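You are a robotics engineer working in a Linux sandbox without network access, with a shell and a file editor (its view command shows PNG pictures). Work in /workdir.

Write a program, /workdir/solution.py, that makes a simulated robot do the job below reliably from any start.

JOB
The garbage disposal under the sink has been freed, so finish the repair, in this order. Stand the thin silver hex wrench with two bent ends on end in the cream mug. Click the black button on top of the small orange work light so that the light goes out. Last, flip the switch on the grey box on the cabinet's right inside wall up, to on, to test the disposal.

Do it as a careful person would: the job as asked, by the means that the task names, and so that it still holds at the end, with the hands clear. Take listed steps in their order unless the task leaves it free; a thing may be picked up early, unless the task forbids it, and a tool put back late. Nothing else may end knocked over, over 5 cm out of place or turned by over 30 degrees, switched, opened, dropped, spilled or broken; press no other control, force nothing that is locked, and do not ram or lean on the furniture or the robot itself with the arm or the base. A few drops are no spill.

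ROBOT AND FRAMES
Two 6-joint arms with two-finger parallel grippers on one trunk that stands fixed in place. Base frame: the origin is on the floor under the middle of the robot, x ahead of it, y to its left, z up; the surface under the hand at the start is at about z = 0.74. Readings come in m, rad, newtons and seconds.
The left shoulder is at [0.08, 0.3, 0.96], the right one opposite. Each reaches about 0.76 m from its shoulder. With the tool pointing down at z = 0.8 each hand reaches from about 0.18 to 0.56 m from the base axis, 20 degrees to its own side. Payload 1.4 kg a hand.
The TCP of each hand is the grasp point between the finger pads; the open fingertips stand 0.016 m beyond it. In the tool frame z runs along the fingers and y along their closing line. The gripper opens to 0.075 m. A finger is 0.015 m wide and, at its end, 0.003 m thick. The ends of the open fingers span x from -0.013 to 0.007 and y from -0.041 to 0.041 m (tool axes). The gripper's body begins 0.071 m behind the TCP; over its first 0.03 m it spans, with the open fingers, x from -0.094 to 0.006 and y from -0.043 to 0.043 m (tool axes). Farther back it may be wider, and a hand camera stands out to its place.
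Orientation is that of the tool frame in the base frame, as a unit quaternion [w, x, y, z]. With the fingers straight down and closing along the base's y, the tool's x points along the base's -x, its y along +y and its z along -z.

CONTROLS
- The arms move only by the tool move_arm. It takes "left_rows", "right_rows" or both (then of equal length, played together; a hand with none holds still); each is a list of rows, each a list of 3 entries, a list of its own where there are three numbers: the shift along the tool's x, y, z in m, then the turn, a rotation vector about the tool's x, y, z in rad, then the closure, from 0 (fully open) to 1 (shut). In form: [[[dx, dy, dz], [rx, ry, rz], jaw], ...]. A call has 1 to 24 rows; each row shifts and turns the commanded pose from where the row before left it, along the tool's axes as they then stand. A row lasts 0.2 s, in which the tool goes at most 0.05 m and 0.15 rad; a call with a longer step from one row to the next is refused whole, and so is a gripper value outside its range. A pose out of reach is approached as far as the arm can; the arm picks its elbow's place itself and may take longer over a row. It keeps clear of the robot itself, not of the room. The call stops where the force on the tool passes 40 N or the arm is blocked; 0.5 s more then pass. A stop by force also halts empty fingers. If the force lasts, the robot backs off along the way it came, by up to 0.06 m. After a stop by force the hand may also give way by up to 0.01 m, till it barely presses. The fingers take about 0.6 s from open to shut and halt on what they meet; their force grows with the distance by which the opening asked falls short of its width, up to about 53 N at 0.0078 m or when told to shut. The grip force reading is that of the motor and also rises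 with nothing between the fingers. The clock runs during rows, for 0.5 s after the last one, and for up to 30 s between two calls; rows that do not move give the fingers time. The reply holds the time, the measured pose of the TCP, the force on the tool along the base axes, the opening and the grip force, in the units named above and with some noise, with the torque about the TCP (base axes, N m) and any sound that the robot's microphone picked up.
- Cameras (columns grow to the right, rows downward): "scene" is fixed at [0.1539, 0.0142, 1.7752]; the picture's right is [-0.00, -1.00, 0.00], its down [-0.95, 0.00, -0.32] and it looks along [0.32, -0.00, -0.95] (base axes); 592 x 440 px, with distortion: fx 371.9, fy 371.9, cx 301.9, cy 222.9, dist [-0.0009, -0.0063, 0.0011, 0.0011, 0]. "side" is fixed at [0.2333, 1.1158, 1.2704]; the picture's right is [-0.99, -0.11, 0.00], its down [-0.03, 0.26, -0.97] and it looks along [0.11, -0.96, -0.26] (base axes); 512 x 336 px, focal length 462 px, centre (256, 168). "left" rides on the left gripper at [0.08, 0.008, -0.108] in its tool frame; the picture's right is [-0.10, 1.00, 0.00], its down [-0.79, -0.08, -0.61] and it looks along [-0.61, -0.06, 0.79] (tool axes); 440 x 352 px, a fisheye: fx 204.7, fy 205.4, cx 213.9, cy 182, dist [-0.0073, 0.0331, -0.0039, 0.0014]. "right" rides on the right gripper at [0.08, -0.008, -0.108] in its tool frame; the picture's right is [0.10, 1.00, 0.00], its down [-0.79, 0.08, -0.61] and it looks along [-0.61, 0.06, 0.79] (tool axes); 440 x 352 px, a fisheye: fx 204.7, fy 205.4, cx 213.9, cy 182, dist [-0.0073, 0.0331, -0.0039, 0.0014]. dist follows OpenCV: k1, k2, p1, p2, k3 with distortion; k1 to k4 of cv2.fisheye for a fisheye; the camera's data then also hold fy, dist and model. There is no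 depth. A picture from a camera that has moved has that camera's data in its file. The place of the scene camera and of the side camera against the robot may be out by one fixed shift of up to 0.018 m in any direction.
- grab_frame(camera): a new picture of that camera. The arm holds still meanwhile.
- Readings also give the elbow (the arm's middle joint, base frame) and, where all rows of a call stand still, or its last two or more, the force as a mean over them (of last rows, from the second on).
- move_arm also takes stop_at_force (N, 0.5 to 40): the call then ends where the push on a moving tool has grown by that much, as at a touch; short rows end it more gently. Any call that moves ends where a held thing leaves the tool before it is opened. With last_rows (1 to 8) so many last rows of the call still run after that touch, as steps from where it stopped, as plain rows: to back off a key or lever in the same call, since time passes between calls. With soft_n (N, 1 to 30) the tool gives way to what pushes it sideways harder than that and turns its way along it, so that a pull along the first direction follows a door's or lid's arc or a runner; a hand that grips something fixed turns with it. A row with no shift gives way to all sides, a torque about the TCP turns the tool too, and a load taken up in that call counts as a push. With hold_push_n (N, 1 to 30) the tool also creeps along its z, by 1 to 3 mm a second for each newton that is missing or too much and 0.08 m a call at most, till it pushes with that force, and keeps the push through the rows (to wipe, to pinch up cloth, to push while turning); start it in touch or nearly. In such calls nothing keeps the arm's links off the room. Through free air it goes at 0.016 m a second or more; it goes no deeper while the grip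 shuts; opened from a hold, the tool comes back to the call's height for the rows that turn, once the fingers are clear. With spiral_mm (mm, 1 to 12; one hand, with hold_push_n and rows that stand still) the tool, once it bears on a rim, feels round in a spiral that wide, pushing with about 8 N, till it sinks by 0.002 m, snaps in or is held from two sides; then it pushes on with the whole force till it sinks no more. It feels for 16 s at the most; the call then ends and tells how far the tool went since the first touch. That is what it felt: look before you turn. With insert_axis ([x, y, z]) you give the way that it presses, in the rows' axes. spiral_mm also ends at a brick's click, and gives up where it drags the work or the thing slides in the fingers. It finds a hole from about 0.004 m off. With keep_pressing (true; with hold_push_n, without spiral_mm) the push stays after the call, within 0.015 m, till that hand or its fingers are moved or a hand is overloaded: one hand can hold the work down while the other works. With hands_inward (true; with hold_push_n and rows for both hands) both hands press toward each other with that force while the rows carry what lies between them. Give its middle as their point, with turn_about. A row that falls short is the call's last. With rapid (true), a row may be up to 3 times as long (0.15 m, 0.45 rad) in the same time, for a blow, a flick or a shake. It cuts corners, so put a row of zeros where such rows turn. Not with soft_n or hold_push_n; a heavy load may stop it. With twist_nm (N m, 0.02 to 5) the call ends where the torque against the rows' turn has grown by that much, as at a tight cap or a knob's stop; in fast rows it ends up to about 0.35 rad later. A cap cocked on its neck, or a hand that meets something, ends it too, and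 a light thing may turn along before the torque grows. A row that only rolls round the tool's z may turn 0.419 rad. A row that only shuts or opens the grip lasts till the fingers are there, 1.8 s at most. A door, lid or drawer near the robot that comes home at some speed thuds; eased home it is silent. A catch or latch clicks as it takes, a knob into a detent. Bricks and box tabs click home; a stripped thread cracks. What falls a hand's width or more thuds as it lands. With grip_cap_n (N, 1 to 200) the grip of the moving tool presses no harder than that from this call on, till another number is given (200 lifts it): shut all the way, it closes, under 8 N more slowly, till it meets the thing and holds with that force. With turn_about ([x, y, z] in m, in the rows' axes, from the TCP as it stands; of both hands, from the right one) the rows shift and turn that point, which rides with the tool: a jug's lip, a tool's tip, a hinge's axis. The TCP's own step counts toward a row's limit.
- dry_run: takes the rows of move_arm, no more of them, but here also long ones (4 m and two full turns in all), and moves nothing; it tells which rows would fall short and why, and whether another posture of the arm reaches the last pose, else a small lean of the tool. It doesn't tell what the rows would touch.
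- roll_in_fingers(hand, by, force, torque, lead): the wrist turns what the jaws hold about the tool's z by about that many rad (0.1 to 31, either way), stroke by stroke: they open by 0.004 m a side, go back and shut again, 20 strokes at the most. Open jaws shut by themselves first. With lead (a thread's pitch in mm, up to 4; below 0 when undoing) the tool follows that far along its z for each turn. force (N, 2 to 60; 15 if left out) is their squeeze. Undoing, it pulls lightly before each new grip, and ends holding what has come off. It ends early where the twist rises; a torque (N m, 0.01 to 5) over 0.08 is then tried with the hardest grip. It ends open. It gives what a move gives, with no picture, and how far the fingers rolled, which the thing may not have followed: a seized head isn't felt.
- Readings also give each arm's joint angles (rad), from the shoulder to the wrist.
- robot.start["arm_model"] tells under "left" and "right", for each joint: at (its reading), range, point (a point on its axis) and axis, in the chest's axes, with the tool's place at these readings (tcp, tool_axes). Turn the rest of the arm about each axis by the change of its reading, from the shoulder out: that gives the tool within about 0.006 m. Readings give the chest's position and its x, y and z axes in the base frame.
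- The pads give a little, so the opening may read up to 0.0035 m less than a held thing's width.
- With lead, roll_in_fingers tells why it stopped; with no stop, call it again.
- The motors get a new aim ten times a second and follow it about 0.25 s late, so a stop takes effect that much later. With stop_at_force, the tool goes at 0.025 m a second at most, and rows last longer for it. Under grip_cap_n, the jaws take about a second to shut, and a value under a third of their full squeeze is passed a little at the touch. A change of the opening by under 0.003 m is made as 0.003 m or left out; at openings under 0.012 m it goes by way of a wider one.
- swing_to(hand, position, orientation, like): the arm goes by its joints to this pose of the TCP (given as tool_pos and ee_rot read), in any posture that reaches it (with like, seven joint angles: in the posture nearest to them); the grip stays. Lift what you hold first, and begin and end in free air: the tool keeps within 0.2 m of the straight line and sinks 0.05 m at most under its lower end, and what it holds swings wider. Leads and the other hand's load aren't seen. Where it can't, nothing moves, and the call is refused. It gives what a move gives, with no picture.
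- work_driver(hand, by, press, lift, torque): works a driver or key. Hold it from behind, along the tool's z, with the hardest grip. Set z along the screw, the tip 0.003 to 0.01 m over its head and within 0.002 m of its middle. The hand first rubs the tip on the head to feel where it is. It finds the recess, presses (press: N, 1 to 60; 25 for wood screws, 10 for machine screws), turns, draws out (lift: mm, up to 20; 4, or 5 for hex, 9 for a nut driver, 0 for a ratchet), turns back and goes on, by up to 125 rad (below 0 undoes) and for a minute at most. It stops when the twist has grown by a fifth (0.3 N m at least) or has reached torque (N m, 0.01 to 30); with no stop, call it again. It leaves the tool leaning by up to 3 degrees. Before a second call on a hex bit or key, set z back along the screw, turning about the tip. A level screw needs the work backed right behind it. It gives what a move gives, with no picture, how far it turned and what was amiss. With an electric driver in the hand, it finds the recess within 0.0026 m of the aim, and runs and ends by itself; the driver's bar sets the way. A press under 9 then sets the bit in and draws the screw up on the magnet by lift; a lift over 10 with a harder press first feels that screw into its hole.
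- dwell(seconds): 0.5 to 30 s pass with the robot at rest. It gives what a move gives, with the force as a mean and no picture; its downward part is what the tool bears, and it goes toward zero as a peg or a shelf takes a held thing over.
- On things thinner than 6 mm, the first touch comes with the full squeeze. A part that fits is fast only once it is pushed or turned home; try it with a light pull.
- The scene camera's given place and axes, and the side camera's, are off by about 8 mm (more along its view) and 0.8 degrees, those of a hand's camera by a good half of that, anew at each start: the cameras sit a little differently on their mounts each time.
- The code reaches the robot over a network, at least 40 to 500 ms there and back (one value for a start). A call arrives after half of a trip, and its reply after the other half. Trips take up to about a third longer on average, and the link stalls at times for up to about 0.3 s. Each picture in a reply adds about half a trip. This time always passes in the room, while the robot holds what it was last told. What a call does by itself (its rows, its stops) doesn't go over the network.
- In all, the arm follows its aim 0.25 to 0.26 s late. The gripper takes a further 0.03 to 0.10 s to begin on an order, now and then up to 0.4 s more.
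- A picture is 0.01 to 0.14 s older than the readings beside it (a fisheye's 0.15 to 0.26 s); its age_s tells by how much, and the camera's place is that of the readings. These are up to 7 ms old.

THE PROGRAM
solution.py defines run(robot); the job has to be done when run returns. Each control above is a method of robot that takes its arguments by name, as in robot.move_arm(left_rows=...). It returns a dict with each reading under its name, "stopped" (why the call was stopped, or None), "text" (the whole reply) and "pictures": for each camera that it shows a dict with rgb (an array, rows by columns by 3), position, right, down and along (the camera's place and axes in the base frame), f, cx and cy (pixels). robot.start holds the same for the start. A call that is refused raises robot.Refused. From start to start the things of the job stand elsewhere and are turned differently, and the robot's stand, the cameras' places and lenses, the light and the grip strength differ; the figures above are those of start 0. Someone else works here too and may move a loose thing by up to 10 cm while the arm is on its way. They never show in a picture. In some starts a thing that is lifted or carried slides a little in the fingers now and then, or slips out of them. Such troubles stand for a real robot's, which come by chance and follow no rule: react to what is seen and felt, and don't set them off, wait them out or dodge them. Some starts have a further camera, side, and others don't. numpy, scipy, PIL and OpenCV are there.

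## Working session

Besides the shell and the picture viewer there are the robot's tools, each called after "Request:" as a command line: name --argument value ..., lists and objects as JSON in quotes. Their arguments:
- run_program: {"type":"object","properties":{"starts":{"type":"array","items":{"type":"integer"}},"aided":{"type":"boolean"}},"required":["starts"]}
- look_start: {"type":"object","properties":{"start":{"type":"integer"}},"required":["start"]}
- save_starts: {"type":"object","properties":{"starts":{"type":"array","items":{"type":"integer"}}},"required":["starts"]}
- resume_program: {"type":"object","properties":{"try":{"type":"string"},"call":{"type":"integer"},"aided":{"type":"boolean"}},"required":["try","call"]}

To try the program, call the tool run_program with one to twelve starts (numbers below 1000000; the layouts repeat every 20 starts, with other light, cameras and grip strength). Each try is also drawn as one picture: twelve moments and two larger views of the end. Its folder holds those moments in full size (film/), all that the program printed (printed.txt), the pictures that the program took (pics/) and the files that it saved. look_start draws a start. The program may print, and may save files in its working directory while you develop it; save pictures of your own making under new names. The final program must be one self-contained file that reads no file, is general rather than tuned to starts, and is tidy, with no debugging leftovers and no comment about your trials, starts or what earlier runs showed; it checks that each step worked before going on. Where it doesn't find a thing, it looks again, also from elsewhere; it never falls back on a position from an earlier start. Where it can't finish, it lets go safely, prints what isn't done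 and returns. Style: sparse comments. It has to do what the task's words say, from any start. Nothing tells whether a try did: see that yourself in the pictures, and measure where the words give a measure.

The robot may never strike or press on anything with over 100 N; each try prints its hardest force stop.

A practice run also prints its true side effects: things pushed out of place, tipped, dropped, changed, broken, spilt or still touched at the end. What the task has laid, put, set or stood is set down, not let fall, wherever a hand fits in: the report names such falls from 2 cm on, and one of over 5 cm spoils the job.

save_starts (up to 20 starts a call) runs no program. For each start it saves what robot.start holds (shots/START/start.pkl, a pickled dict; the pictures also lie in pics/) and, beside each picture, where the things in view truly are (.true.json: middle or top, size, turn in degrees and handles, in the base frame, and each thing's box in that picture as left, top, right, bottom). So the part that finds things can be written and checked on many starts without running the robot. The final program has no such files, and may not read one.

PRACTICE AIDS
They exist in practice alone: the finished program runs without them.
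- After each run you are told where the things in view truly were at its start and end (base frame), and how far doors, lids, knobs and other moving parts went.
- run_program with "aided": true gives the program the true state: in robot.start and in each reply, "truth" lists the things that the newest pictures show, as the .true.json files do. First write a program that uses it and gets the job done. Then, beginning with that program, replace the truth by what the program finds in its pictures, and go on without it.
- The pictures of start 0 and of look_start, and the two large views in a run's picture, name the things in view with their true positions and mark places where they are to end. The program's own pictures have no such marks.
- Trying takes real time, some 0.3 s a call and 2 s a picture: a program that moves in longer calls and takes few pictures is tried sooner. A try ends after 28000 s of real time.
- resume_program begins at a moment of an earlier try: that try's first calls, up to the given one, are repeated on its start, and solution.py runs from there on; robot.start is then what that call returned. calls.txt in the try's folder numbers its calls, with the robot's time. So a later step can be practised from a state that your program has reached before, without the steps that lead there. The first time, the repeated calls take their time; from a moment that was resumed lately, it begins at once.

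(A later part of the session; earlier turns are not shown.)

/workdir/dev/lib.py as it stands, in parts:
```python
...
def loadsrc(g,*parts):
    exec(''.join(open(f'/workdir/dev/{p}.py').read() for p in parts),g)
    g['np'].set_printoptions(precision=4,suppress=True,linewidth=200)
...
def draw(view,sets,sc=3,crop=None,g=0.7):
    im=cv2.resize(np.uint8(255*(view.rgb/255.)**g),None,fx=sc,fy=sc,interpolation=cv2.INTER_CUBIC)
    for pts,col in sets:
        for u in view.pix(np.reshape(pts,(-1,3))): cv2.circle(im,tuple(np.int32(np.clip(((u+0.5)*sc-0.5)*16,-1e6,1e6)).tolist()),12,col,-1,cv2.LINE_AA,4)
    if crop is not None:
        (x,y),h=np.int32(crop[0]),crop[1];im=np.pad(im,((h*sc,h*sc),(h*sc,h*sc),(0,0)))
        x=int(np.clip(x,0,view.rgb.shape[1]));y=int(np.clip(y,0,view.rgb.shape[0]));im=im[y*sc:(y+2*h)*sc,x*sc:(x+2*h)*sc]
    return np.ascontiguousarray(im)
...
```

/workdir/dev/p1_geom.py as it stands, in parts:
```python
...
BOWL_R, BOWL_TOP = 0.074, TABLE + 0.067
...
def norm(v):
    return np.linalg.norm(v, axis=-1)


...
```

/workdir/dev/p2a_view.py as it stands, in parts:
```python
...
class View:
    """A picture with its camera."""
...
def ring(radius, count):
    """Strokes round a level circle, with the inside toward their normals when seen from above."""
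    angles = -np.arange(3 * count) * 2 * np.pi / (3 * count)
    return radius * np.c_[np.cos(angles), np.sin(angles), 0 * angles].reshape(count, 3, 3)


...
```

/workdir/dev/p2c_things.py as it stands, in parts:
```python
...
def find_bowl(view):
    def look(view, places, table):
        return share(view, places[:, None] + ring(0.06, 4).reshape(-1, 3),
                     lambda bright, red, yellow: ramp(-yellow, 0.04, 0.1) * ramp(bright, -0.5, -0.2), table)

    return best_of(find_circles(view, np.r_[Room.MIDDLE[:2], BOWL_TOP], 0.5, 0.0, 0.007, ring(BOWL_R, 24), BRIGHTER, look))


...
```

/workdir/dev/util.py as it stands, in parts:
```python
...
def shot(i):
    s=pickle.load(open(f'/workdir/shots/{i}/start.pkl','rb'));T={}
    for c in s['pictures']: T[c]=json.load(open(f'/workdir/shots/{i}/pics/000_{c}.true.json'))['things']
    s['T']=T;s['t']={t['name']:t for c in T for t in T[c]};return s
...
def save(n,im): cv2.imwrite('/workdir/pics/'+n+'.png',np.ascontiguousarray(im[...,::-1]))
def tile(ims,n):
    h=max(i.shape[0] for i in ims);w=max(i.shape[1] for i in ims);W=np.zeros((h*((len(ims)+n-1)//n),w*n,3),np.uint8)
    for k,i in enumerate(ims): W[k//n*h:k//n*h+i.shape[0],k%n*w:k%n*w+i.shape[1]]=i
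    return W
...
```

```bash
cd /workdir/dev; cat p3_plan.py p4_robot.py p7_flip.py
```

```text
# ---------------------------------------------------------------- choosing poses

FREE = SHAFT - 0.023


def merit(room, hand, poses, opening, skip=(), load=None):
    """How well the arm can take these poses: up to 2.5, or None if it cannot."""
    free, gap, over = 0.3, 0.04, 0.025
    for pose in poses:
        q = inverse(hand, *pose)
        if q is None or slack(q) < 0.08:
            return None
        spheres = balls(hand, q, opening, load)
        gaps = room.gaps(hand, spheres, skip)
        gaps[TIP_BALLS + NECK_BALLS] += 0.02
        free, gap, over = min(free, slack(q)), min(gap, gaps.min()), min(over, room.over_clutter(spheres))
        if gap < 0.008:
            return None
    return 1.0 + free / 0.3 + gap / 0.04 + over / 0.05


def pick_pose(middle, yaw, angle):
    """The hand on the lying wrench, whose free end points along yaw and toward the camera."""
    return placed(middle - (FREE - SHAFT / 2) * heading(yaw), tool_frame(yaw + np.pi, -angle), PINCH)


def pick_merit(room, hand, middle, yaw, angle):
    pose = pick_pose(np.r_[middle[:2], TABLE + ROD], yaw, angle)
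    low = merit(room, hand, [pose], 0.03)
    high = low and merit(room, hand, [lifted(pose, 0.04), lifted(pose, 0.1)], 0.075)
    return high and min(low, high)


def stand_pose(top, frame, held, above, back=0.0):
    """The hand with the wrench's foot so far above the mug's rim and so far back from its middle."""
    return placed(top + above * UP - back * frame[:, 2] * [1, 1, 0] / norm(frame[:2, 2]), frame, held.foot)


def best_stand(room, hand, held):
    """Merit and tool frame for standing the wrench in the mug, leaning a little away from the hand; or None."""
    top, options = np.r_[room.posts["mug"][0][:2], MUG_TOP], []
    for lean, yaw in itertools.product((0.2, 0.28), np.radians(np.arange(-170, 180, 10))):
        frame = tool_frame(yaw, np.pi / 2 - held.angle - lean)
        poses = [stand_pose(top, frame, held, *at) for at in ((MUG_FLOOR - MUG_TOP,), (0.02,), (0.035, 0.05), (-0.02, 0.06))]
        value = merit(room, hand, poses, 0.03, ("mug", "handle"))
        if value:
            q = inverse(hand, *poses[0])
            options.append((frame, value - 0.1 * abs(q[4]) - 0.1 * abs(q[5]) - 2 * (lean - 0.2)))
    return best_of(options) if options else None


def pick_options(room, middle, yaw, angles, hands=tuple(SIDE)):
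    """(hand, yaw of the free end, angle, merit) of each way to take the wrench."""
    ways = itertools.product(hands, (yaw, yaw + np.pi), angles)
    return [way + (value,) for way in ways for value in [pick_merit(room, way[0], middle, *way[1:])] if value]


class Grasps:
    """Chooses how to take the wrench: so that it can go straight into the mug, or else so that it can be laid better."""
    UPRIGHT = np.radians([18, 14, 10, 6, 3])
    ANY = np.radians([10, 0, -6, -12, -20, -28, -36, -44])

    def __init__(self, room):
        self.room, self.stands = room, {}

    def stand(self, hand, angle):
        if (hand, angle) not in self.stands:
            best = best_stand(self.room, hand, Held(angle, FREE, np.pi / 2))
            self.stands[hand, angle] = best and best[1]
        return self.stands[hand, angle]

    def direct(self, middle, yaw):
        return [(hand, end, angle, min(value, stand) + 0.3 * (value + stand) + 0.5 * angle)
                for hand, end, angle, value in pick_options(self.room, middle, yaw, self.UPRIGHT)
                for stand in [self.stand(hand, angle)] if stand]

    def choose(self, middle, yaw, taken=None):
        """The best (hand, yaw of the free end, angle, merit), keeping to a way already taken where that is sound."""
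        options = self.direct(middle, yaw) or [way[:3] + (way[3] + 0.5 * way[2],) for way in pick_options(self.room, middle, yaw, self.ANY)]
        same = [way for way in options if taken and way[0] == taken[0] and abs(wrap(way[1] - taken[1])) < 0.5]
        if not options:
            raise Trouble("the wrench is out of reach")
        return best_of(same or options)

    def resting_place(self, hand, angle, start):
        """Middle and yaw for laying the wrench on bare table, from where it can be taken well."""
        spots = []
        for x, y, yaw in grid(np.arange(0.26, 0.6, 0.025), np.arange(-0.35, 0.36, 0.025), np.radians(np.arange(0, 360, 15))):
            middle = np.array([x, y, TABLE + ROD])
            bare = min(self.room.bareness(middle + np.outer([-0.05, 0, 0.05], heading(yaw))).min(), 0.07)
            value = bare > 0.03 and pick_merit(self.room, hand, middle, yaw, angle)
            if value:
                spots.append((middle, yaw, min(value, 3.2) + 20 * bare - norm(middle - start)))
        spots = sorted(spots, key=lambda spot: -spot[2])[:200]
        spots = [(middle, yaw, value + best_of(ways)[3]) for middle, yaw, value in spots for ways in [self.direct(middle, yaw)] if ways]
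        if not spots:
            raise Trouble("no place to lay the wrench for a better grasp")
        return best_of(spots)[:2]


def best_press(room, button, hands):
    """Hand and tool frame for pressing the button with the shut fingertips."""
    options = []
    for hand, tilt, swing in itertools.product(hands, np.radians(np.arange(-5, 66, 10)), np.radians(np.arange(-60, 61, 20))):
        away = button - root(hand)
        frame = tool_frame(np.arctan2(away[1], away[0]) + swing, tilt)
        pose = placed(button, frame, TIP)
        value = merit(room, hand, [pose, lifted(pose, 0.08), lifted(pose, -0.015)], 0.0, ("light",))
        if value:
            options.append((hand, frame, value - 0.6 * abs(tilt - 0.1) - 0.3 * abs(swing)))
    if not options:
        raise Trouble("the work light is out of reach")
    return best_of(options)[:2]


# The lever's lower outer corner while it is off, about its pivot.
CORNER = np.array([-0.0204, 0.0, -0.0131])
LEAST_BEND = 0.27
DRAW = 0.003


class Flick:
    """A way to lift the lever: with the back of the shut fingers, or the outside of the upper open one."""

    def __init__(self, hand, inward, yaw, rise, roll):
        self.hand, self.frame = hand, tool_frame(inward + yaw, np.pi / 2 + rise, roll)
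        self.ahead = heading(inward + yaw)
        self.opening = 0.072 if roll else 0.0
        self.contact = np.array([0.0, 0.0405, 0.008]) if roll else np.array([-0.010, 0.0, 0.007])
        self.style = rise - 0.6 * abs(yaw + 0.2) - (0.1 if roll else 0.2)

    def posture(self, cabinet, back, down=0.004):
        pivot, axes = cabinet
        point = pivot + axes @ CORNER - down * UP - back * self.ahead
        return inverse(self.hand, *placed(point, self.frame, self.contact), LEAST_BEND)

    def short(self, cabinet):
        """By how much the stretched arm stops short of its place under the lever."""
        p, frame = forward(self.hand, self.posture(cabinet, 0.0, 0.0))
        return norm(p + frame @ self.contact - cabinet[0] - cabinet[1] @ CORNER)

    def merit(self, room):
        postures = [self.posture(room.cabinet, back) for back in (0.0, 0.06)]
        if any(q is None for q in postures):
            return -np.inf
        gap = min(np.delete(room.gaps(self.hand, balls(self.hand, q, self.opening)), TIP_BALLS).min() for q in postures)
        free = min(np.delete(np.minimum(q - Q_LOW, Q_HIGH - q), 2).min() for q in postures)
        return (min(gap, 0.02) / 0.02 + 100 * min(gap - 0.006, 0) + min(postures[0][2] - CRANK, 0.5) + min(free, 0.4)
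                - 150 * self.short(room.cabinet) + self.style)


def best_flick(room, hands):
    inward = np.arctan2(room.cabinet[1][1, 0], room.cabinet[1][0, 0])
    leans = [(rise, 0) for rise in (12, 16, 20, 25)] + [(rise, 80) for rise in (-4, 0, 5)]
    options = [Flick(hand, inward, *np.radians([yaw, *lean]))
               for hand, yaw, lean in itertools.product(hands, range(-48, 13, 3), leans)]
    return max(options, key=lambda flick: flick.merit(room))


# ---------------------------------------------------------------- driving the arms

class Arm:
    """One arm with its camera, and the pose it was last told to hold."""

    def __init__(self, job, hand):
        self.job, self.hand, self.held = job, hand, None
        self.p, self.frame = self.pose()
        self.jaw = float(np.clip(1 - self.opening() / 0.075, 0, 1))
        picture = job.robot.start["pictures"][hand]
        self.eye = HandEye(picture, self.p, self.frame)
        self.eye.learn(picture, self.opening())

    def reading(self, name):
        return np.array(self.job.last[f"{self.hand}_{name}"], float)

    def opening(self):
        return float(self.reading("opening"))

    def joints(self):
        a, s = self.reading("joint angles"), SIDE[self.hand]
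        return np.array([-s * a[0], a[1], a[3], a[4], s * (a[5] - np.pi / 2), -s * a[6]])

    def pose(self):
        return self.reading("tool_pos"), forward(self.hand, self.joints())[1]

    def point(self, offset):
        p, frame = self.pose()
        return p + frame @ offset

    def command(self):
        q = inverse(self.hand, self.p, self.frame, 0.05)
        return self.joints() if q is None else q

    def look(self):
        return self.eye.view(self.job.picture(self.hand), self.opening())

    def holds(self):
        if self.opening() < 0.003:
            self.held = None
        return self.held is not None

    def play(self, poses, opening=None, pace=0.03, **options):
        """Go through the poses; returns why the arm stopped early, or None."""
        if opening is not None:
            self.jaw = float(np.clip(1 - opening / 0.075, 0, 1))
        steps, p, frame = [], self.p, self.frame
        for to_p, to_frame in poses:
            spin = rotvec(frame.T @ to_frame)
            count = max(1, int(np.ceil(max(norm(to_p - p), 0.33 * norm(spin)) / pace)))
            steps += [(p + (to_p - p) * t, frame @ turn(spin * t)) for t in np.arange(1, count + 1) / count]
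            p, frame = to_p, to_frame
        for first in range(0, len(steps), 24):
            batch = [(self.p, self.frame)] + steps[first:first + 24]
            rows = [[(a[1].T @ (b[0] - a[0])).tolist(), rotvec(a[1].T @ b[1]).tolist(), self.jaw]
                    for a, b in zip(batch, batch[1:])]
            stopped = self.job.call("move_arm", **{f"{self.hand}_rows": rows}, **options)["stopped"]
            self.p, self.frame = batch[-1]
            if stopped:
                self.relax()
                return stopped
        return None

    def relax(self):
        """Take the measured posture as the command, so that the arm presses on nothing."""
        q, s = bounded(self.joints()), SIDE[self.hand]
        self.p, self.frame = forward(self.hand, q)
        try:
            stopped = self.job.call("swing_to", hand=self.hand, position=self.p.tolist(),
                                    orientation=np.roll(Rotation.from_matrix(self.frame).as_quat(), 1).tolist(),
                                    like=[-s * q[0], q[1], 0.0, q[2], q[3], s * q[4] + np.pi / 2, -s * q[5]])["stopped"]
        except self.job.robot.Refused:
            stopped = True
        if stopped:
            self.p, self.frame = self.pose()

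    def shift(self, by, **options):
        return self.play([(self.p + by, self.frame)], **options)

    def grip(self, opening):
        return self.play([(self.p, self.frame)], opening)

    def steer(self, goal, opening=None, stride=0.025):
        """Go to a commanded posture by the joints."""
        start, goal = self.command(), bounded(goal)
        count = int(np.abs(goal - start).max() / stride) + 1
        return self.play([forward(self.hand, q) for q in np.linspace(start, goal, count + 1)[1:]], opening, 0.045)

    def reach(self, goal, offset, within, opening=None, tries=6):
        """Correct the command for sag and friction until a point of the tool is measured where this posture has it."""
        if goal is None:
            raise Trouble(f"out of the {self.hand} arm's reach")
        p, frame = forward(self.hand, goal)
        for gain in [1.0] + [0.6] * (tries - 1):
            stopped = self.steer(self.command() + gain * (goal - self.joints()), opening)
            if stopped or norm(p + frame @ offset - self.point(offset)) < within:
                break
        return stopped

    def settle(self, pose, offset, within, opening=None):
        return self.reach(inverse(self.hand, *pose, 0.2), offset, within, opening)

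    def sink(self, point, offset, beyond):
        """Lower a point of the tool by small steps till it bears near the given place, or is so far beyond it."""
        heights = [self.point(offset)[2]]
        clicks = self.job.clicks
        while len(heights) < 20 and heights[-1] > point[2] - beyond and clicks == self.job.clicks:
            if self.shift(np.r_[0.4 * (point - self.point(offset))[:2].clip(-0.005, 0.005), -0.003]):
                break
            heights.append(self.point(offset)[2])
            steps = 3 if heights[-1] < point[2] + 0.008 else 8
            if len(heights) > steps and heights[-1 - steps] - heights[-1] < 0.003:
                break
        return self.point(offset)[2] - point[2]

    def give(self, offset, force):
        """The joints are soft: this much more command makes a point of the tool push with the given force."""
        return jacobian(self.hand, self.joints(), offset).T @ force / STIFFNESS

    def travel(self, pose, opening=None):
        """Go to a pose through free air."""
        room = self.job.room
        room.arms = {name: balls(name, arm.joints(), load=arm.held) for name, arm in self.job.arms.items()}
        goal = inverse(self.hand, *pose)
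        path = goal is not None and find_path(room, self.hand, bounded(self.joints()), goal,
                                              max(self.opening(), opening or 0), self.held)
        if not path:
            raise Trouble(f"no clear way for the {self.hand} arm")
        stride, pace = (1, 0.02) if self.held else (2, 0.03)
        return self.play([forward(self.hand, q) for q in path[1:-1:stride]] + [pose], opening, pace)

    def park(self, swing=0.8):
        """Go out of the way of the other arm and of the scene camera."""
        room = self.job.room
        for yaw in SIDE[self.hand] * np.arange(swing, -0.3, -0.1):
            pose = root(self.hand) + 0.24 * heading(yaw) + 0.08 * UP, tool_frame(yaw, 0.6)
            if room.gaps(self.hand, balls(self.hand, inverse(self.hand, *pose), load=self.held))[ARM_BALL_COUNT:].min() > 0.06:
                break
        for _ in range(3):
            if norm(self.p - pose[0]) < 0.005 or not self.travel(pose, None if self.held else 0.075):
                break
        room.arms[self.hand] = balls(self.hand, self.joints(), load=self.held)


def bounded(q):
    """The posture kept off the joints' stops and off a straight elbow."""
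    return np.clip(q, Q_LOW + [0.01, 0.01, 0.13, 0.01, 0.01, 0.01], Q_HIGH - 0.01)


class Job:
    """The robot, and what it has seen of the room."""

    def __init__(self, robot):
        self.robot, self.last, self.room, self.clicks = robot, dict(robot.start), Room(), 0
        self.arms = {hand: Arm(self, hand) for hand in SIDE}
        self.cabinets = find_cabinet(View(robot.start["pictures"]["scene"]))
        self.room.cabinet = self.cabinets[0][:2]
        self.scene = None

    def call(self, name, **arguments):
        reply = getattr(self.robot, name)(**arguments)
        self.last.update(reply)
        self.clicks += len(re.findall(r"heard:.*click", reply["text"]))
        return reply

    def picture(self, camera):
        time.sleep(0.25)
        return self.call("grab_frame", camera=camera)["pictures"][camera]

    def debug(self, *a):
        pass

    def note_mug(self, top):
        self.room.posts.update(mug=(top, 0.04), handle=(top - 0.012 * UP, 0.07))

    def note_light(self, button):
        self.room.posts["light"] = button, 0.038

    def survey(self, swing=0.8):
        """Park the arms and note the tall things that the scene camera shows."""
        for arm in self.arms.values():
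            arm.park(swing)
        view = self.scene = View(self.picture("scene"))
        seen = {}
        for name, finder, least in (("mug", find_mug, 0.62), ("light", find_button, 0.25)):
            seen[name] = finder(view, np.r_[Room.MIDDLE[:2], HEIGHTS[name]], 0.55)
            self.debug(name, view, *seen[name])
            if seen[name][1] > least:
                getattr(self, "note_" + name)(seen[name][0])
        top, score = find_bowl(view)
        self.debug("bowl", view, top, score)
        if score > 0.5:
            self.room.posts["bowl"] = top, BOWL_R + 0.002
        return view


HEIGHTS = {"mug": MUG_TOP, "light": BUTTON_TOP, "wrench": TABLE + ROD}


# ---------------------------------------------------------------- step 3: the switch

def see_switch(job, arm, doubt, angle=OFF):
    """Correct the cabinet's place from the hand's camera; returns the picture, or None if the switch does not show."""
    view = arm.look()
    pivot, axes, score = fit_switch(view, *job.room.cabinet, doubt, angle)
    job.debug("switch", arm, view, pivot, axes, score)
    if score < 0.4:
        return None
    job.room.cabinet = pivot, axes
    return view


def lever_is_on(view, pivot, axes):
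    scores = []
    for angle in (OFF, ON):
        lever = silhouette(view, LEVER @ ry(angle).T @ axes.T + pivot, 0.005)
        lever = lever[((lever[:, 1] - pivot) @ axes[:, 0] < -0.008) & view.clear(lever).all(1)]
        scores.append(view.edginess(lever, YELLOWER).mean() if len(lever) > 3 else 0.0)
    print("   lever", np.round(scores, 2))
    return scores[1] > scores[0]


def lift_lever(job, arm, flick, force):
    """Come under the lever, push it up with the given force, and draw back."""
    room, wide = job.room, max(flick.opening, 0.035)
    for back, within, doubt in ((0.05, 0.005, 0.015), (0.022, 0.002, 0.008)):
        if arm.reach(flick.posture(room.cabinet, back), flick.contact, within, wide) or not see_switch(job, arm, doubt):
            break
    else:
        arm.grip(flick.opening)
        under = flick.posture(room.cabinet, 0.0)
        if not arm.reach(under, flick.contact, 0.0015):
            job.debug("under", arm, flick)
            # The joints are soft, so the push is made by commanding their give; drawing back keeps the lever from jamming.
            give = jacobian(arm.hand, under, flick.contact).T @ (UP - 0.25 * room.cabinet[1][:, 0]) / STIFFNESS
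            drawn = flick.posture(room.cabinet, flick.short(room.cabinet) + DRAW, 0.0) - under
            start = arm.command()
            arm.play([forward(arm.hand, bounded(start + t * (drawn + force * give)))
                      for t in np.linspace(0, 1, int(force / 2.5) + 1)[1:]], pace=0.049)
            job.debug("pushed", arm, flick)
            arm.play([arm.pose()], pace=0.045)
    arm.shift(-0.06 * flick.ahead, pace=0.008, opening=wide)
    arm.reach(flick.posture(room.cabinet, 0.08), flick.contact, 0.01, tries=1)


def flip_switch(job):
    room = job.room
    flick = flick_options(room, SIDE)[0]
    arm = job.arms[flick.hand]
    for back, doubt in ((0.16, 0.04), (0.10, 0.02)):
        q = next(q for q in (flick.posture(room.cabinet, b) for b in np.arange(back, 0.04, -0.01)) if q is not None)
        arm.travel(forward(arm.hand, q), 0.072)
        if not see_switch(job, arm, doubt):
            raise Trouble("the switch does not show")
        flick = flick_options(room, [arm.hand])[0]
    arm.travel(forward(arm.hand, flick.posture(room.cabinet, 0.08)), 0.072)
    for force in (15, 20, 25, 30):
        lift_lever(job, arm, flick, force)
        arm.grip(0.072)
        view = see_switch(job, arm, 0.012, None)
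        if view and lever_is_on(view, *room.cabinet):
            return
    raise Trouble("the switch stays off")
```

```bash
cd /workdir/dev; cat lib.py; cat aidlib.py | head -80; cat aided1.py; cat mk4.sh; cat t_hand.py; ls ../runs ../
```

```text
import pickle,json,sys,time,glob,os
from util import shot,cab,save,tile,truecam
from cam import Cam
def loadsrc(g,*parts):
    exec(''.join(open(f'/workdir/dev/{p}.py').read() for p in parts),g)
    g['np'].set_printoptions(precision=4,suppress=True,linewidth=200)
def load(run): return pickle.load(open(f'/workdir/runs/{run}/log.pkl','rb'))
import numpy as np,cv2
def draw(view,sets,sc=3,crop=None,g=0.7):
    im=cv2.resize(np.uint8(255*(view.rgb/255.)**g),None,fx=sc,fy=sc,interpolation=cv2.INTER_CUBIC)
    for pts,col in sets:
        for u in view.pix(np.reshape(pts,(-1,3))): cv2.circle(im,tuple(np.int32(np.clip(((u+0.5)*sc-0.5)*16,-1e6,1e6)).tolist()),12,col,-1,cv2.LINE_AA,4)
    if crop is not None:
        (x,y),h=np.int32(crop[0]),crop[1];im=np.pad(im,((h*sc,h*sc),(h*sc,h*sc),(0,0)))
        x=int(np.clip(x,0,view.rgb.shape[1]));y=int(np.clip(y,0,view.rgb.shape[0]));im=im[y*sc:(y+2*h)*sc,x*sc:(x+2*h)*sc]
    return np.ascontiguousarray(im)
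def eyeof(g,s,h):
    w,x,y,z=s[h+'_ee_rot'];F=g['Rotation'].from_quat([x,y,z,w]).as_matrix()
    e=g['HandEye'](s['pictures'][h],np.array(s[h+'_tool_pos']),F);e.value=e.learn(s['pictures'][h],0.075);return e
def rect(view,o,ex,ey,n,m,step):
    a,b=np.meshgrid((np.arange(n)-(n-1)/2)*step,(np.arange(m)-(m-1)/2)*step)
    uv=view.pix(np.array(o)+a[...,None]*np.array(ex)+b[...,None]*np.array(ey)).astype(np.float32)
    return cv2.remap(view.rgb,uv[...,0],uv[...,1],cv2.INTER_CUBIC)

import pickle
np.set_printoptions(precision=4,suppress=True,linewidth=200)
def rest_pose(hand):
    return np.array([0.30, 0.40*SIDE[hand], 1.03]), tool_frame(-0.0*SIDE[hand], 0.6)
class Job:
    def __init__(self, robot):
        self.robot=robot; self.last=dict(robot.start); self.room=Room(); self.T={}; self.log=[]
        self.arms={h:Arm(self,h) for h in SIDE}; self.note(robot.start,'start')
    def note(self,r,tag):
        tr=r.get('truth',[])
        if isinstance(tr,dict): tr=tr.get('things',[])
        for t in tr: self.T[t['name']]=t
    def call(self,name,**kw):
        r=getattr(self.robot,name)(**kw); self.last.update(r); self.note(r,name)
        if r['stopped']: print('   stop',name,r["stopped"][:60])
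        for l in r['text'].split('\n'):
            if 'heard' in l: print('   ',l[:60])
        return r
    def picture(self,cam,tag=''):
        time.sleep(0.25)
        r=self.call('grab_frame',camera=cam)
        self.log.append(dict(tag=tag,cam=cam,pic=r['pictures'][cam],truth=r.get('truth'),T=dict(self.T),last={k:v for k,v in self.last.items() if k.startswith(('left','right','clock'))}))
        return r['pictures'][cam]
    def debug(self,tag,arm,*a):
        if tag=='switch':
            self.log[-1].update(tag='sw',fit=a[1:]);print('sw %.2f'%a[3],((a[1]-self.room.cabinet[0])@a[2]*1000).round(),end='; ')
        else:
            f=a[0];pv,ax=self.room.cabinet
            print(tag,(((arm.point(f.contact)-pv)@ax-CORNER)*1000).round(1),'bend %.2f'%(arm.joints()[2]-CRANK),f.opening);self.picture('side',tag)
def run(robot):
    job=Job(robot)
    try: work(job)
    finally: pickle.dump(job.log,open('log.pkl','wb'))
def work(job):

import pickle
np.set_printoptions(precision=4,suppress=True,linewidth=200)
def rest_pose(hand):
    return np.array([0.30, 0.40*SIDE[hand], 1.03]), tool_frame(-0.0*SIDE[hand], 0.6)
class Job:
    def __init__(self, robot):
        self.robot=robot; self.last=dict(robot.start); self.room=Room(); self.T={}; self.log=[]
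        self.arms={h:Arm(self,h) for h in SIDE}; self.note(robot.start,'start')
    def note(self,r,tag):
        tr=r.get('truth',[])
        if isinstance(tr,dict): tr=tr.get('things',[])
        for t in tr: self.T[t['name']]=t
    def call(self,name,**kw):
        r=getattr(self.robot,name)(**kw); self.last.update(r); self.note(r,name)
        if r['stopped']: print('   stop',r['stopped'][:150])
        for l in r['text'].split('\n'):
            if 'sound' in l or 'heard' in l or 'short' in l: print('   ',l[:200])
        return r
    def look(self,cam,tag):
        r=self.call('grab_frame',camera=cam)
        self.log.append(dict(tag=tag,cam=cam,pic=r['pictures'][cam],truth=r.get('truth'),T=dict(self.T),last={k:v for k,v in self.last.items() if k.startswith(('left','right','clock'))}))
    def show(self,tag,arm,off=TIP):
        print(tag,self.last['clock'],'at',arm.point(off),'cmd',arm.p+arm.frame@off,'F',arm.reading('wrist_force'),'open',arm.opening())
def run(robot):
    job=Job(robot)
    try: work(job)
    finally: pickle.dump(job.log,open('log.pkl','wb'))
def work(job):
    T=job.T;room=job.room
    t=T['disposal switch'];room.cabinet=np.array(t['pivot']),rz(np.arctan2(-t['axis'][0],t['axis'][1]))
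    m=T['mug'];mug=np.array(m['centre'])-0.019*heading(np.radians(m['yaw']))
    room.posts={'mug':(mug,0.04,MUG_TOP),'handle':(mug+0.058*heading(np.radians(m['yaw'])),0.022,MUG_TOP-0.008),'light':(np.array(T['work light']['centre']),0.038,BUTTON_TOP),'bowl':(np.array(T['scrap bowl']['centre']),0.076,0.808)}
    for h,a in job.arms.items():
        a.shift(0.05*UP);a.travel(rest_pose(h));job.show('rest',a)
    for c in ('scene','left','right'): job.look(c,'rest')
    w=T['offset hex wrench']
    o=pick_options(room,np.array(w['centre']),np.radians(w['yaw']+2),mug)
    if o:
        _,h,yaw,tilt=o[0];a=job.arms[h];print(o[0])
        pose=pick_pose(np.array(w['centre']),yaw,tilt)
        a.travel(lifted(pose,0.1));job.look(h,'pick100')
        w=T['offset hex wrench'];pose=pick_pose(np.array(w['centre']),yaw,tilt);g=pose[0]+pose[1]@PINCH
        a.play([lifted(pose,HOVER)]);a.aim(g+HOVER*UP,PINCH);job.show('hover',a,PINCH);job.look(h,'pick40')
        a.play([(a.p-0.025*UP,a.frame)],0.03,0.012);a.aim(g+0.015*UP,PINCH);job.look(h,'pick15')
        for k in range(6):
            a.shift(-0.004*UP);job.show('down',a,PINCH)
        job.look(h,'pick0')
        a.grip(0);job.show('shut',a,PINCH);job.look(h,'gripped')
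        a.shift(0.06*UP,pace=0.012);job.show('lifted',a,PINCH);job.look(h,'lifted');job.look('side','lifted');print(T['offset hex wrench'])
        shaft=held_shaft(tilt);reach=SHAFT+ROD-GRIP_IN
        _,sy,st=best_stand(room,h,mug,shaft,reach);print('stand',sy,st)
        end=PINCH+reach*shaft;pose=stand_pose(mug,sy,st,end)
        load=np.array([np.r_[PINCH+shaft*d,0.012] for d in (0.03,0.06,reach)])
        a.shift(0.06*UP,pace=0.02)
        a.travel(lifted(pose,RAISE),load=load,pace=0.02);job.look(h,'over');job.look('scene','over');job.look('side','over')
        m=T['mug'];mug=np.array(m['centre'])-0.019*heading(np.radians(m['yaw']));g=np.r_[mug[:2],MUG_FLOOR+ROD]
        a.aim(g+0.105*UP,end);job.look(h,'over2');print(T['offset hex wrench'])
        a.shift(-0.05*UP,pace=0.012);a.aim(g+0.055*UP,end);job.look(h,'half')
        a.shift(-0.045*UP,pace=0.012);job.show('in',a,end)
        for k in range(3):
            a.shift(-0.004*UP);job.show('down',a,end)
        job.look(h,'in');job.look('side','in');print(T['offset hex wrench'])
        a.grip(0.025);job.look(h,'let');print(T['offset hex wrench'])
        a.shift(-0.05*a.frame[:,2],pace=0.012);job.look(h,'out');print(T['offset hex wrench'])
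        a.shift(0.06*UP);job.look(h,'out2');a.travel(rest_pose(h),0.075);job.look('scene','stood');print(T['offset hex wrench'])
    b=np.array(T['work light button']['handles'][0])
    _,h,F=press_options(room,b)[0];a=job.arms[h]
    a.travel(placed(b+0.08*UP,F,TIP));job.look(h,'button80')
    b=np.array(T['work light button']['handles'][0])
    a.aim(b+0.04*UP,TIP);job.look(h,'button40');a.grip(0);job.look(h,'button40shut');a.aim(b+0.015*UP,TIP);job.look(h,'button15');job.look('scene','button15')
    for k in range(9):
        a.shift(-0.004*UP);job.show('press',a)
    job.look(h,'pressed');print(T['work light button'])
    a.shift(0.06*UP);a.aim(b+0.04*UP,TIP);job.look(h,'button40after');a.travel(rest_pose(h),0.075);job.look('scene','dark')
    f=flip_options(room);pv,ax=room.cabinet
    if f: _,h,F,*_=f[0]
    else:
        h='left';d=pv-root(h);F=tool_frame(np.arctan2(d[1],d[0]),np.pi/2+0.26)
    a=job.arms[h];u=pv+ax@UNDER
    a.travel(placed(u-0.18*F[:,2]*[1,1,0],F,TIP));job.look(h,'sw180')
    a.travel(placed(u-0.11*F[:,2]*[1,1,0],F,TIP));job.look(h,'sw110');a.grip(0);job.look(h,'sw110shut')
    a.play([placed(u-0.06*F[:,2]*[1,1,0],F,TIP)],pace=0.012);job.show('sw',a);job.look(h,'sw60')
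    a.aim(u-0.035*F[:,2]*[1,1,0],TIP);job.show('sw',a);job.look(h,'sw35')
    a.shift(0.03*F[:,2]*[1,1,0],pace=0.006);a.aim(u,TIP,tries=3);job.show('sw',a);print(a.joints());job.look(h,'sw0');job.look('side','sw0')
    for k in range(10):
        a.shift(0.01*UP);job.show('lift',a)
        if a.point(TIP)[2]>pv[2]+0.005: break
    job.look(h,'swup');job.look('side','swup');print(T['disposal switch'])
    a.play([placed(u-0.06*F[:,2]*[1,1,0],F,TIP)],pace=0.012);job.look(h,'sw60after')
    a.play([placed(u-0.11*F[:,2]*[1,1,0],F,TIP)],pace=0.012);job.look(h,'sw110after')
    a.travel(rest_pose(h));job.look('scene','end')
python - "$1" <<'P'
import sys
s=''.join(open(f'/workdir/dev/{p}.py').read() for p in 'p1_geom p2a_view p2b_switch p3_plan p4_robot aidlib e4'.split())
open('/workdir/solution.py','w').write(s.replace('VARIANT',sys.argv[1].replace('\n','\n    ')))
P
from lib import *
loadsrc(globals(),'p1_geom','p2a_view','p2c_things')
ims=[]
n=int(sys.argv[1]);s=shot(n);eyes={h:eyeof(globals(),s,h) for h in SIDE}
for e in load('005_start%d'%n):
    h,tag,T=e['cam'],e['tag'],e['T']
    if h not in SIDE or not re.match('over|half|button|lifted|out2',tag): continue
    v=eyes[h].view(e['pic'],e['last'][h+'_opening']);t0=time.time()
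    if tag.startswith('pick'):
        g=np.array(T['offset hex wrench']['centre']);m,y,tw,val=find_wrench(v,g+[0.02,-0.03,0],0.12 if tag=='pick100' else 0.05,0.0015,np.arange(0.88,1.13,0.03));pts=strokes(wrench_line(m,y,tw),0.02)
    elif tag[0] in 'bp':
        g=np.array(T['work light button']['handles'][0]);m,val=find_button(v,g+[0.02,-0.03,0],0.12,0.016);pts=m+ring(BUTTON_R,4)
    else:
        t=T['mug'];g=np.r_[t['centre'][:2],MUG_TOP]-0.019*heading(np.radians(t['yaw']));m,val=find_mug(v,g+[0.02,-0.03,0],0.12,0.024);pts=mug_outline(v,m,np.eye(3))[0][:,1]
    im=draw(v,[(pts,(0,255,0))],1);cv2.putText(im,'%s %.2f %s %.1fs'%(tag,val,((m-g)*1000).round(),time.time()-t0),(5,345),0,.5,(255,255,0));print(tag,round(val,2),((m-g)*1000).round(),round(time.time()-t0,1),end='; ');tag[0]=='b' or ims.append(im[:200,20:420] if tag!='lifted' else im[152:,:400])
save('o%d'%n,cv2.resize(tile(ims,3),None,fx=1.4,fy=1.4))
../:
dev
k0.py
pics
runs
shots
solution.py
start0
tab.py

../runs:
002_start0
005_start0
005_start13
006_start15
007_start0
007_start13
007_start15
008_start0
008_start13
009_start13
010_start13
011_start0
011_start1
011_start10
011_start15
011_start16
011_start5
012_start0
012_start10
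012_start15
012_start5
```

View /workdir/start0/pics/000_scene.png

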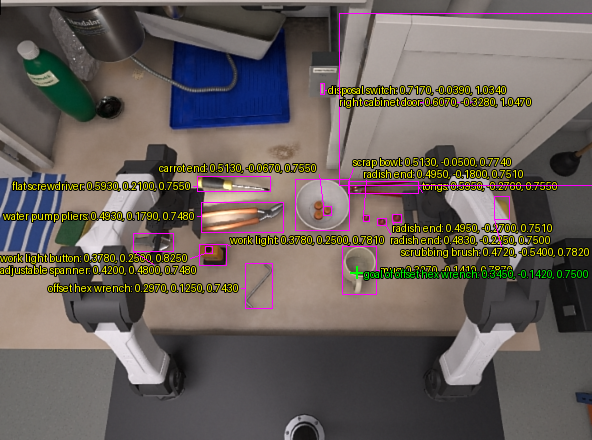

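```bash
cd /workdir/dev; cat util.py | head -60; cat z6.py
```

```text
import pickle,json,glob,os
from kin import *;from cam import *
from scipy.optimize import least_squares
np.set_printoptions(precision=4,suppress=True,linewidth=200)
def shot(i):
    s=pickle.load(open(f'/workdir/shots/{i}/start.pkl','rb'));T={}
    for c in s['pictures']: T[c]=json.load(open(f'/workdir/shots/{i}/pics/000_{c}.true.json'))['things']
    s['T']=T;s['t']={t['name']:t for c in T for t in T[c]};return s
def cab(s):
    t=s['t']['disposal switch'];a=np.arctan2(-t['axis'][0],t['axis'][1]);return np.array(t['pivot']),rz(a)
def wire(im,cam,lo,hi,R,p,col,sc):
    import itertools
    C=np.array(list(itertools.product(*zip(lo,hi))))
    for i in range(8):
        for b in (1,2,4):
            if not i&b:
                P=np.linspace(C[i],C[i|b],30)@R.T+p
                ok=((P-cam.p)@cam.R[:,2])>0.02
                if ok.sum()>1: cv2.polylines(im,[np.int32(((cam.pix(P[ok])+0.5)*sc-0.5)*16)],False,col,1,cv2.LINE_AA,4)
def big(cam,sc,g=0.7): return cv2.resize(np.uint8(255*(cam.rgb/255.)**g),None,fx=sc,fy=sc,interpolation=cv2.INTER_CUBIC)
def save(n,im): cv2.imwrite('/workdir/pics/'+n+'.png',np.ascontiguousarray(im[...,::-1]))
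def tile(ims,n):
    h=max(i.shape[0] for i in ims);w=max(i.shape[1] for i in ims);W=np.zeros((h*((len(ims)+n-1)//n),w*n,3),np.uint8)
    for k,i in enumerate(ims): W[k//n*h:k//n*h+i.shape[0],k%n*w:k%n*w+i.shape[1]]=i
    return W
def truecam(s,c):
    cam=Cam(s['pictures'][c]);X=[];U=[];H,W=cam.rgb.shape[:2]
    for t in s['T'][c]:
        b=t.get('box',[0,0,0,0])
        if t['name'] in('radish end','carrot end','work light button','disposal switch','work light') and b[0]>0 and b[1]>0 and b[2]<W and b[3]<H:
            X.append(t['centre']);U.append([(b[0]+b[2])/2-0.5,(b[1]+b[3])/2-0.5])
    p0,R0=cam.p.copy(),cam.R.copy()
    def f(x):
        cam.p=p0+x[:3];cam.R=Ro.from_rotvec(x[3:]).as_matrix()@R0
        return np.r_[(cam.pix(np.array(X))-U).ravel()/0.6 if X else [],x[:3]/0.008,x[3:]/0.012]
    r=least_squares(f,np.zeros(6),loss='soft_l1');f(r.x);cam.err=r.x;return cam
def patch(cam,o,ex,ey,n,m,step):
    a,b=np.meshgrid((np.arange(n)-(n-1)/2)*step,(np.arange(m)-(m-1)/2)*step)
    uv=cam.pix(np.array(o)+a[...,None]*np.array(ex)+b[...,None]*np.array(ey)).astype(np.float32)
    return cv2.remap(cam.rgb,uv[...,0],uv[...,1],cv2.INTER_CUBIC)
from lib import *
loadsrc(globals(),'p1_geom','p2a_view','p2b_switch')
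ims=[]
for n in sys.argv[1:]:
    L=[e for e in load(n) if 'fit' in e];h=L[0]['cam'];s=shot(int(n.split('start')[1]));eye=eyeof(globals(),s,h)
    for e in (L[1],L[-1]):
        v=eye.view(e['pic'],e['last'][h+'_opening']);pv,ax,sc=e['fit']
        sets=[(silhouette(v,LEVER@ry(a).T@ax.T+pv,0.008)[:,1],c) for a,c in((OFF,(255,0,0)),(ON,(0,255,0)))]
        ims.append(draw(v,sets,4,(v.pix(pv),40),0.7))
save('o',tile(ims,4))
```

```bash
cd /workdir/dev; export OMP_NUM_THREADS=1 OPENBLAS_NUM_THREADS=1; cat > t_bowl.py <<'E'
from lib import *
loadsrc(globals(),'p1_geom','p2a_view','p2c_things')
ims=[]
for n in range(int(sys.argv[1]),int(sys.argv[2])):
    s=shot(n);v=View(s['pictures']['scene']);g=np.array(s['t']['scrap bowl']['centre'])
    m,val=find_bowl(v);e=norm((m-g)[:2])
    print(n,round(val,2),int(e*1000),end='; ')
    if e>0.03: ims.append(draw(v,[(m+ring(BOWL_R,20),(255,0,0)),(np.r_[g[:2],BOWL_TOP]+ring(BOWL_R,20),(0,255,0))],1))
if ims: save('o',tile(ims[:6],3))
E
python t_bowl.py 0 20
```

```text
0 0.8 22; 1 0.81 10; 2 0.78 20; 3 0.89 28; 4 0.87 15; 5 0.82 11; 6 0.78 11; 7 0.84 11; 8 0.85 22; 9 0.83 28; 10 0.75 19; 11 0.76 2; 12 0.81 14; 13 0.75 25; 14 0.81 16; 15 0.8 1; 16 0.71 33; 17 0.83 16; 18 0.83 6; 19 0.84 18; 
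```

```bash
cd /workdir/dev; export OMP_NUM_THREADS=1 OPENBLAS_NUM_THREADS=1; (python t_bowl.py 20 40 > /tmp/a.txt &  python t_bowl.py 40 60 > /tmp/b.txt; wait); cat /tmp/a.txt /tmp/b.txt
```

```text
20 0.79 21; 21 0.81 23; 22 0.85 13; 23 0.79 16; 24 0.77 10; 25 0.79 17; 26 0.82 25; 27 0.78 23; 28 0.86 12; 29 0.77 476; 30 0.61 21; 31 0.76 10; 32 0.88 5; 33 0.85 14; 34 0.86 21; 35 0.84 20; 36 0.58 579; 37 0.77 13; 38 0.72 7; 39 0.82 13; 40 0.82 9; 41 0.7 11; 42 0.87 3; 43 0.82 8; 44 0.8 12; 45 0.64 27; 46 0.65 23; 47 0.74 13; 48 0.79 18; 49 0.78 9; 50 0.61 670; 51 0.87 18; 52 0.87 5; 53 0.77 6; 54 0.79 12; 55 0.71 29; 56 0.59 610; 57 0.8 14; 58 0.67 316; 59 0.81 11; 
```

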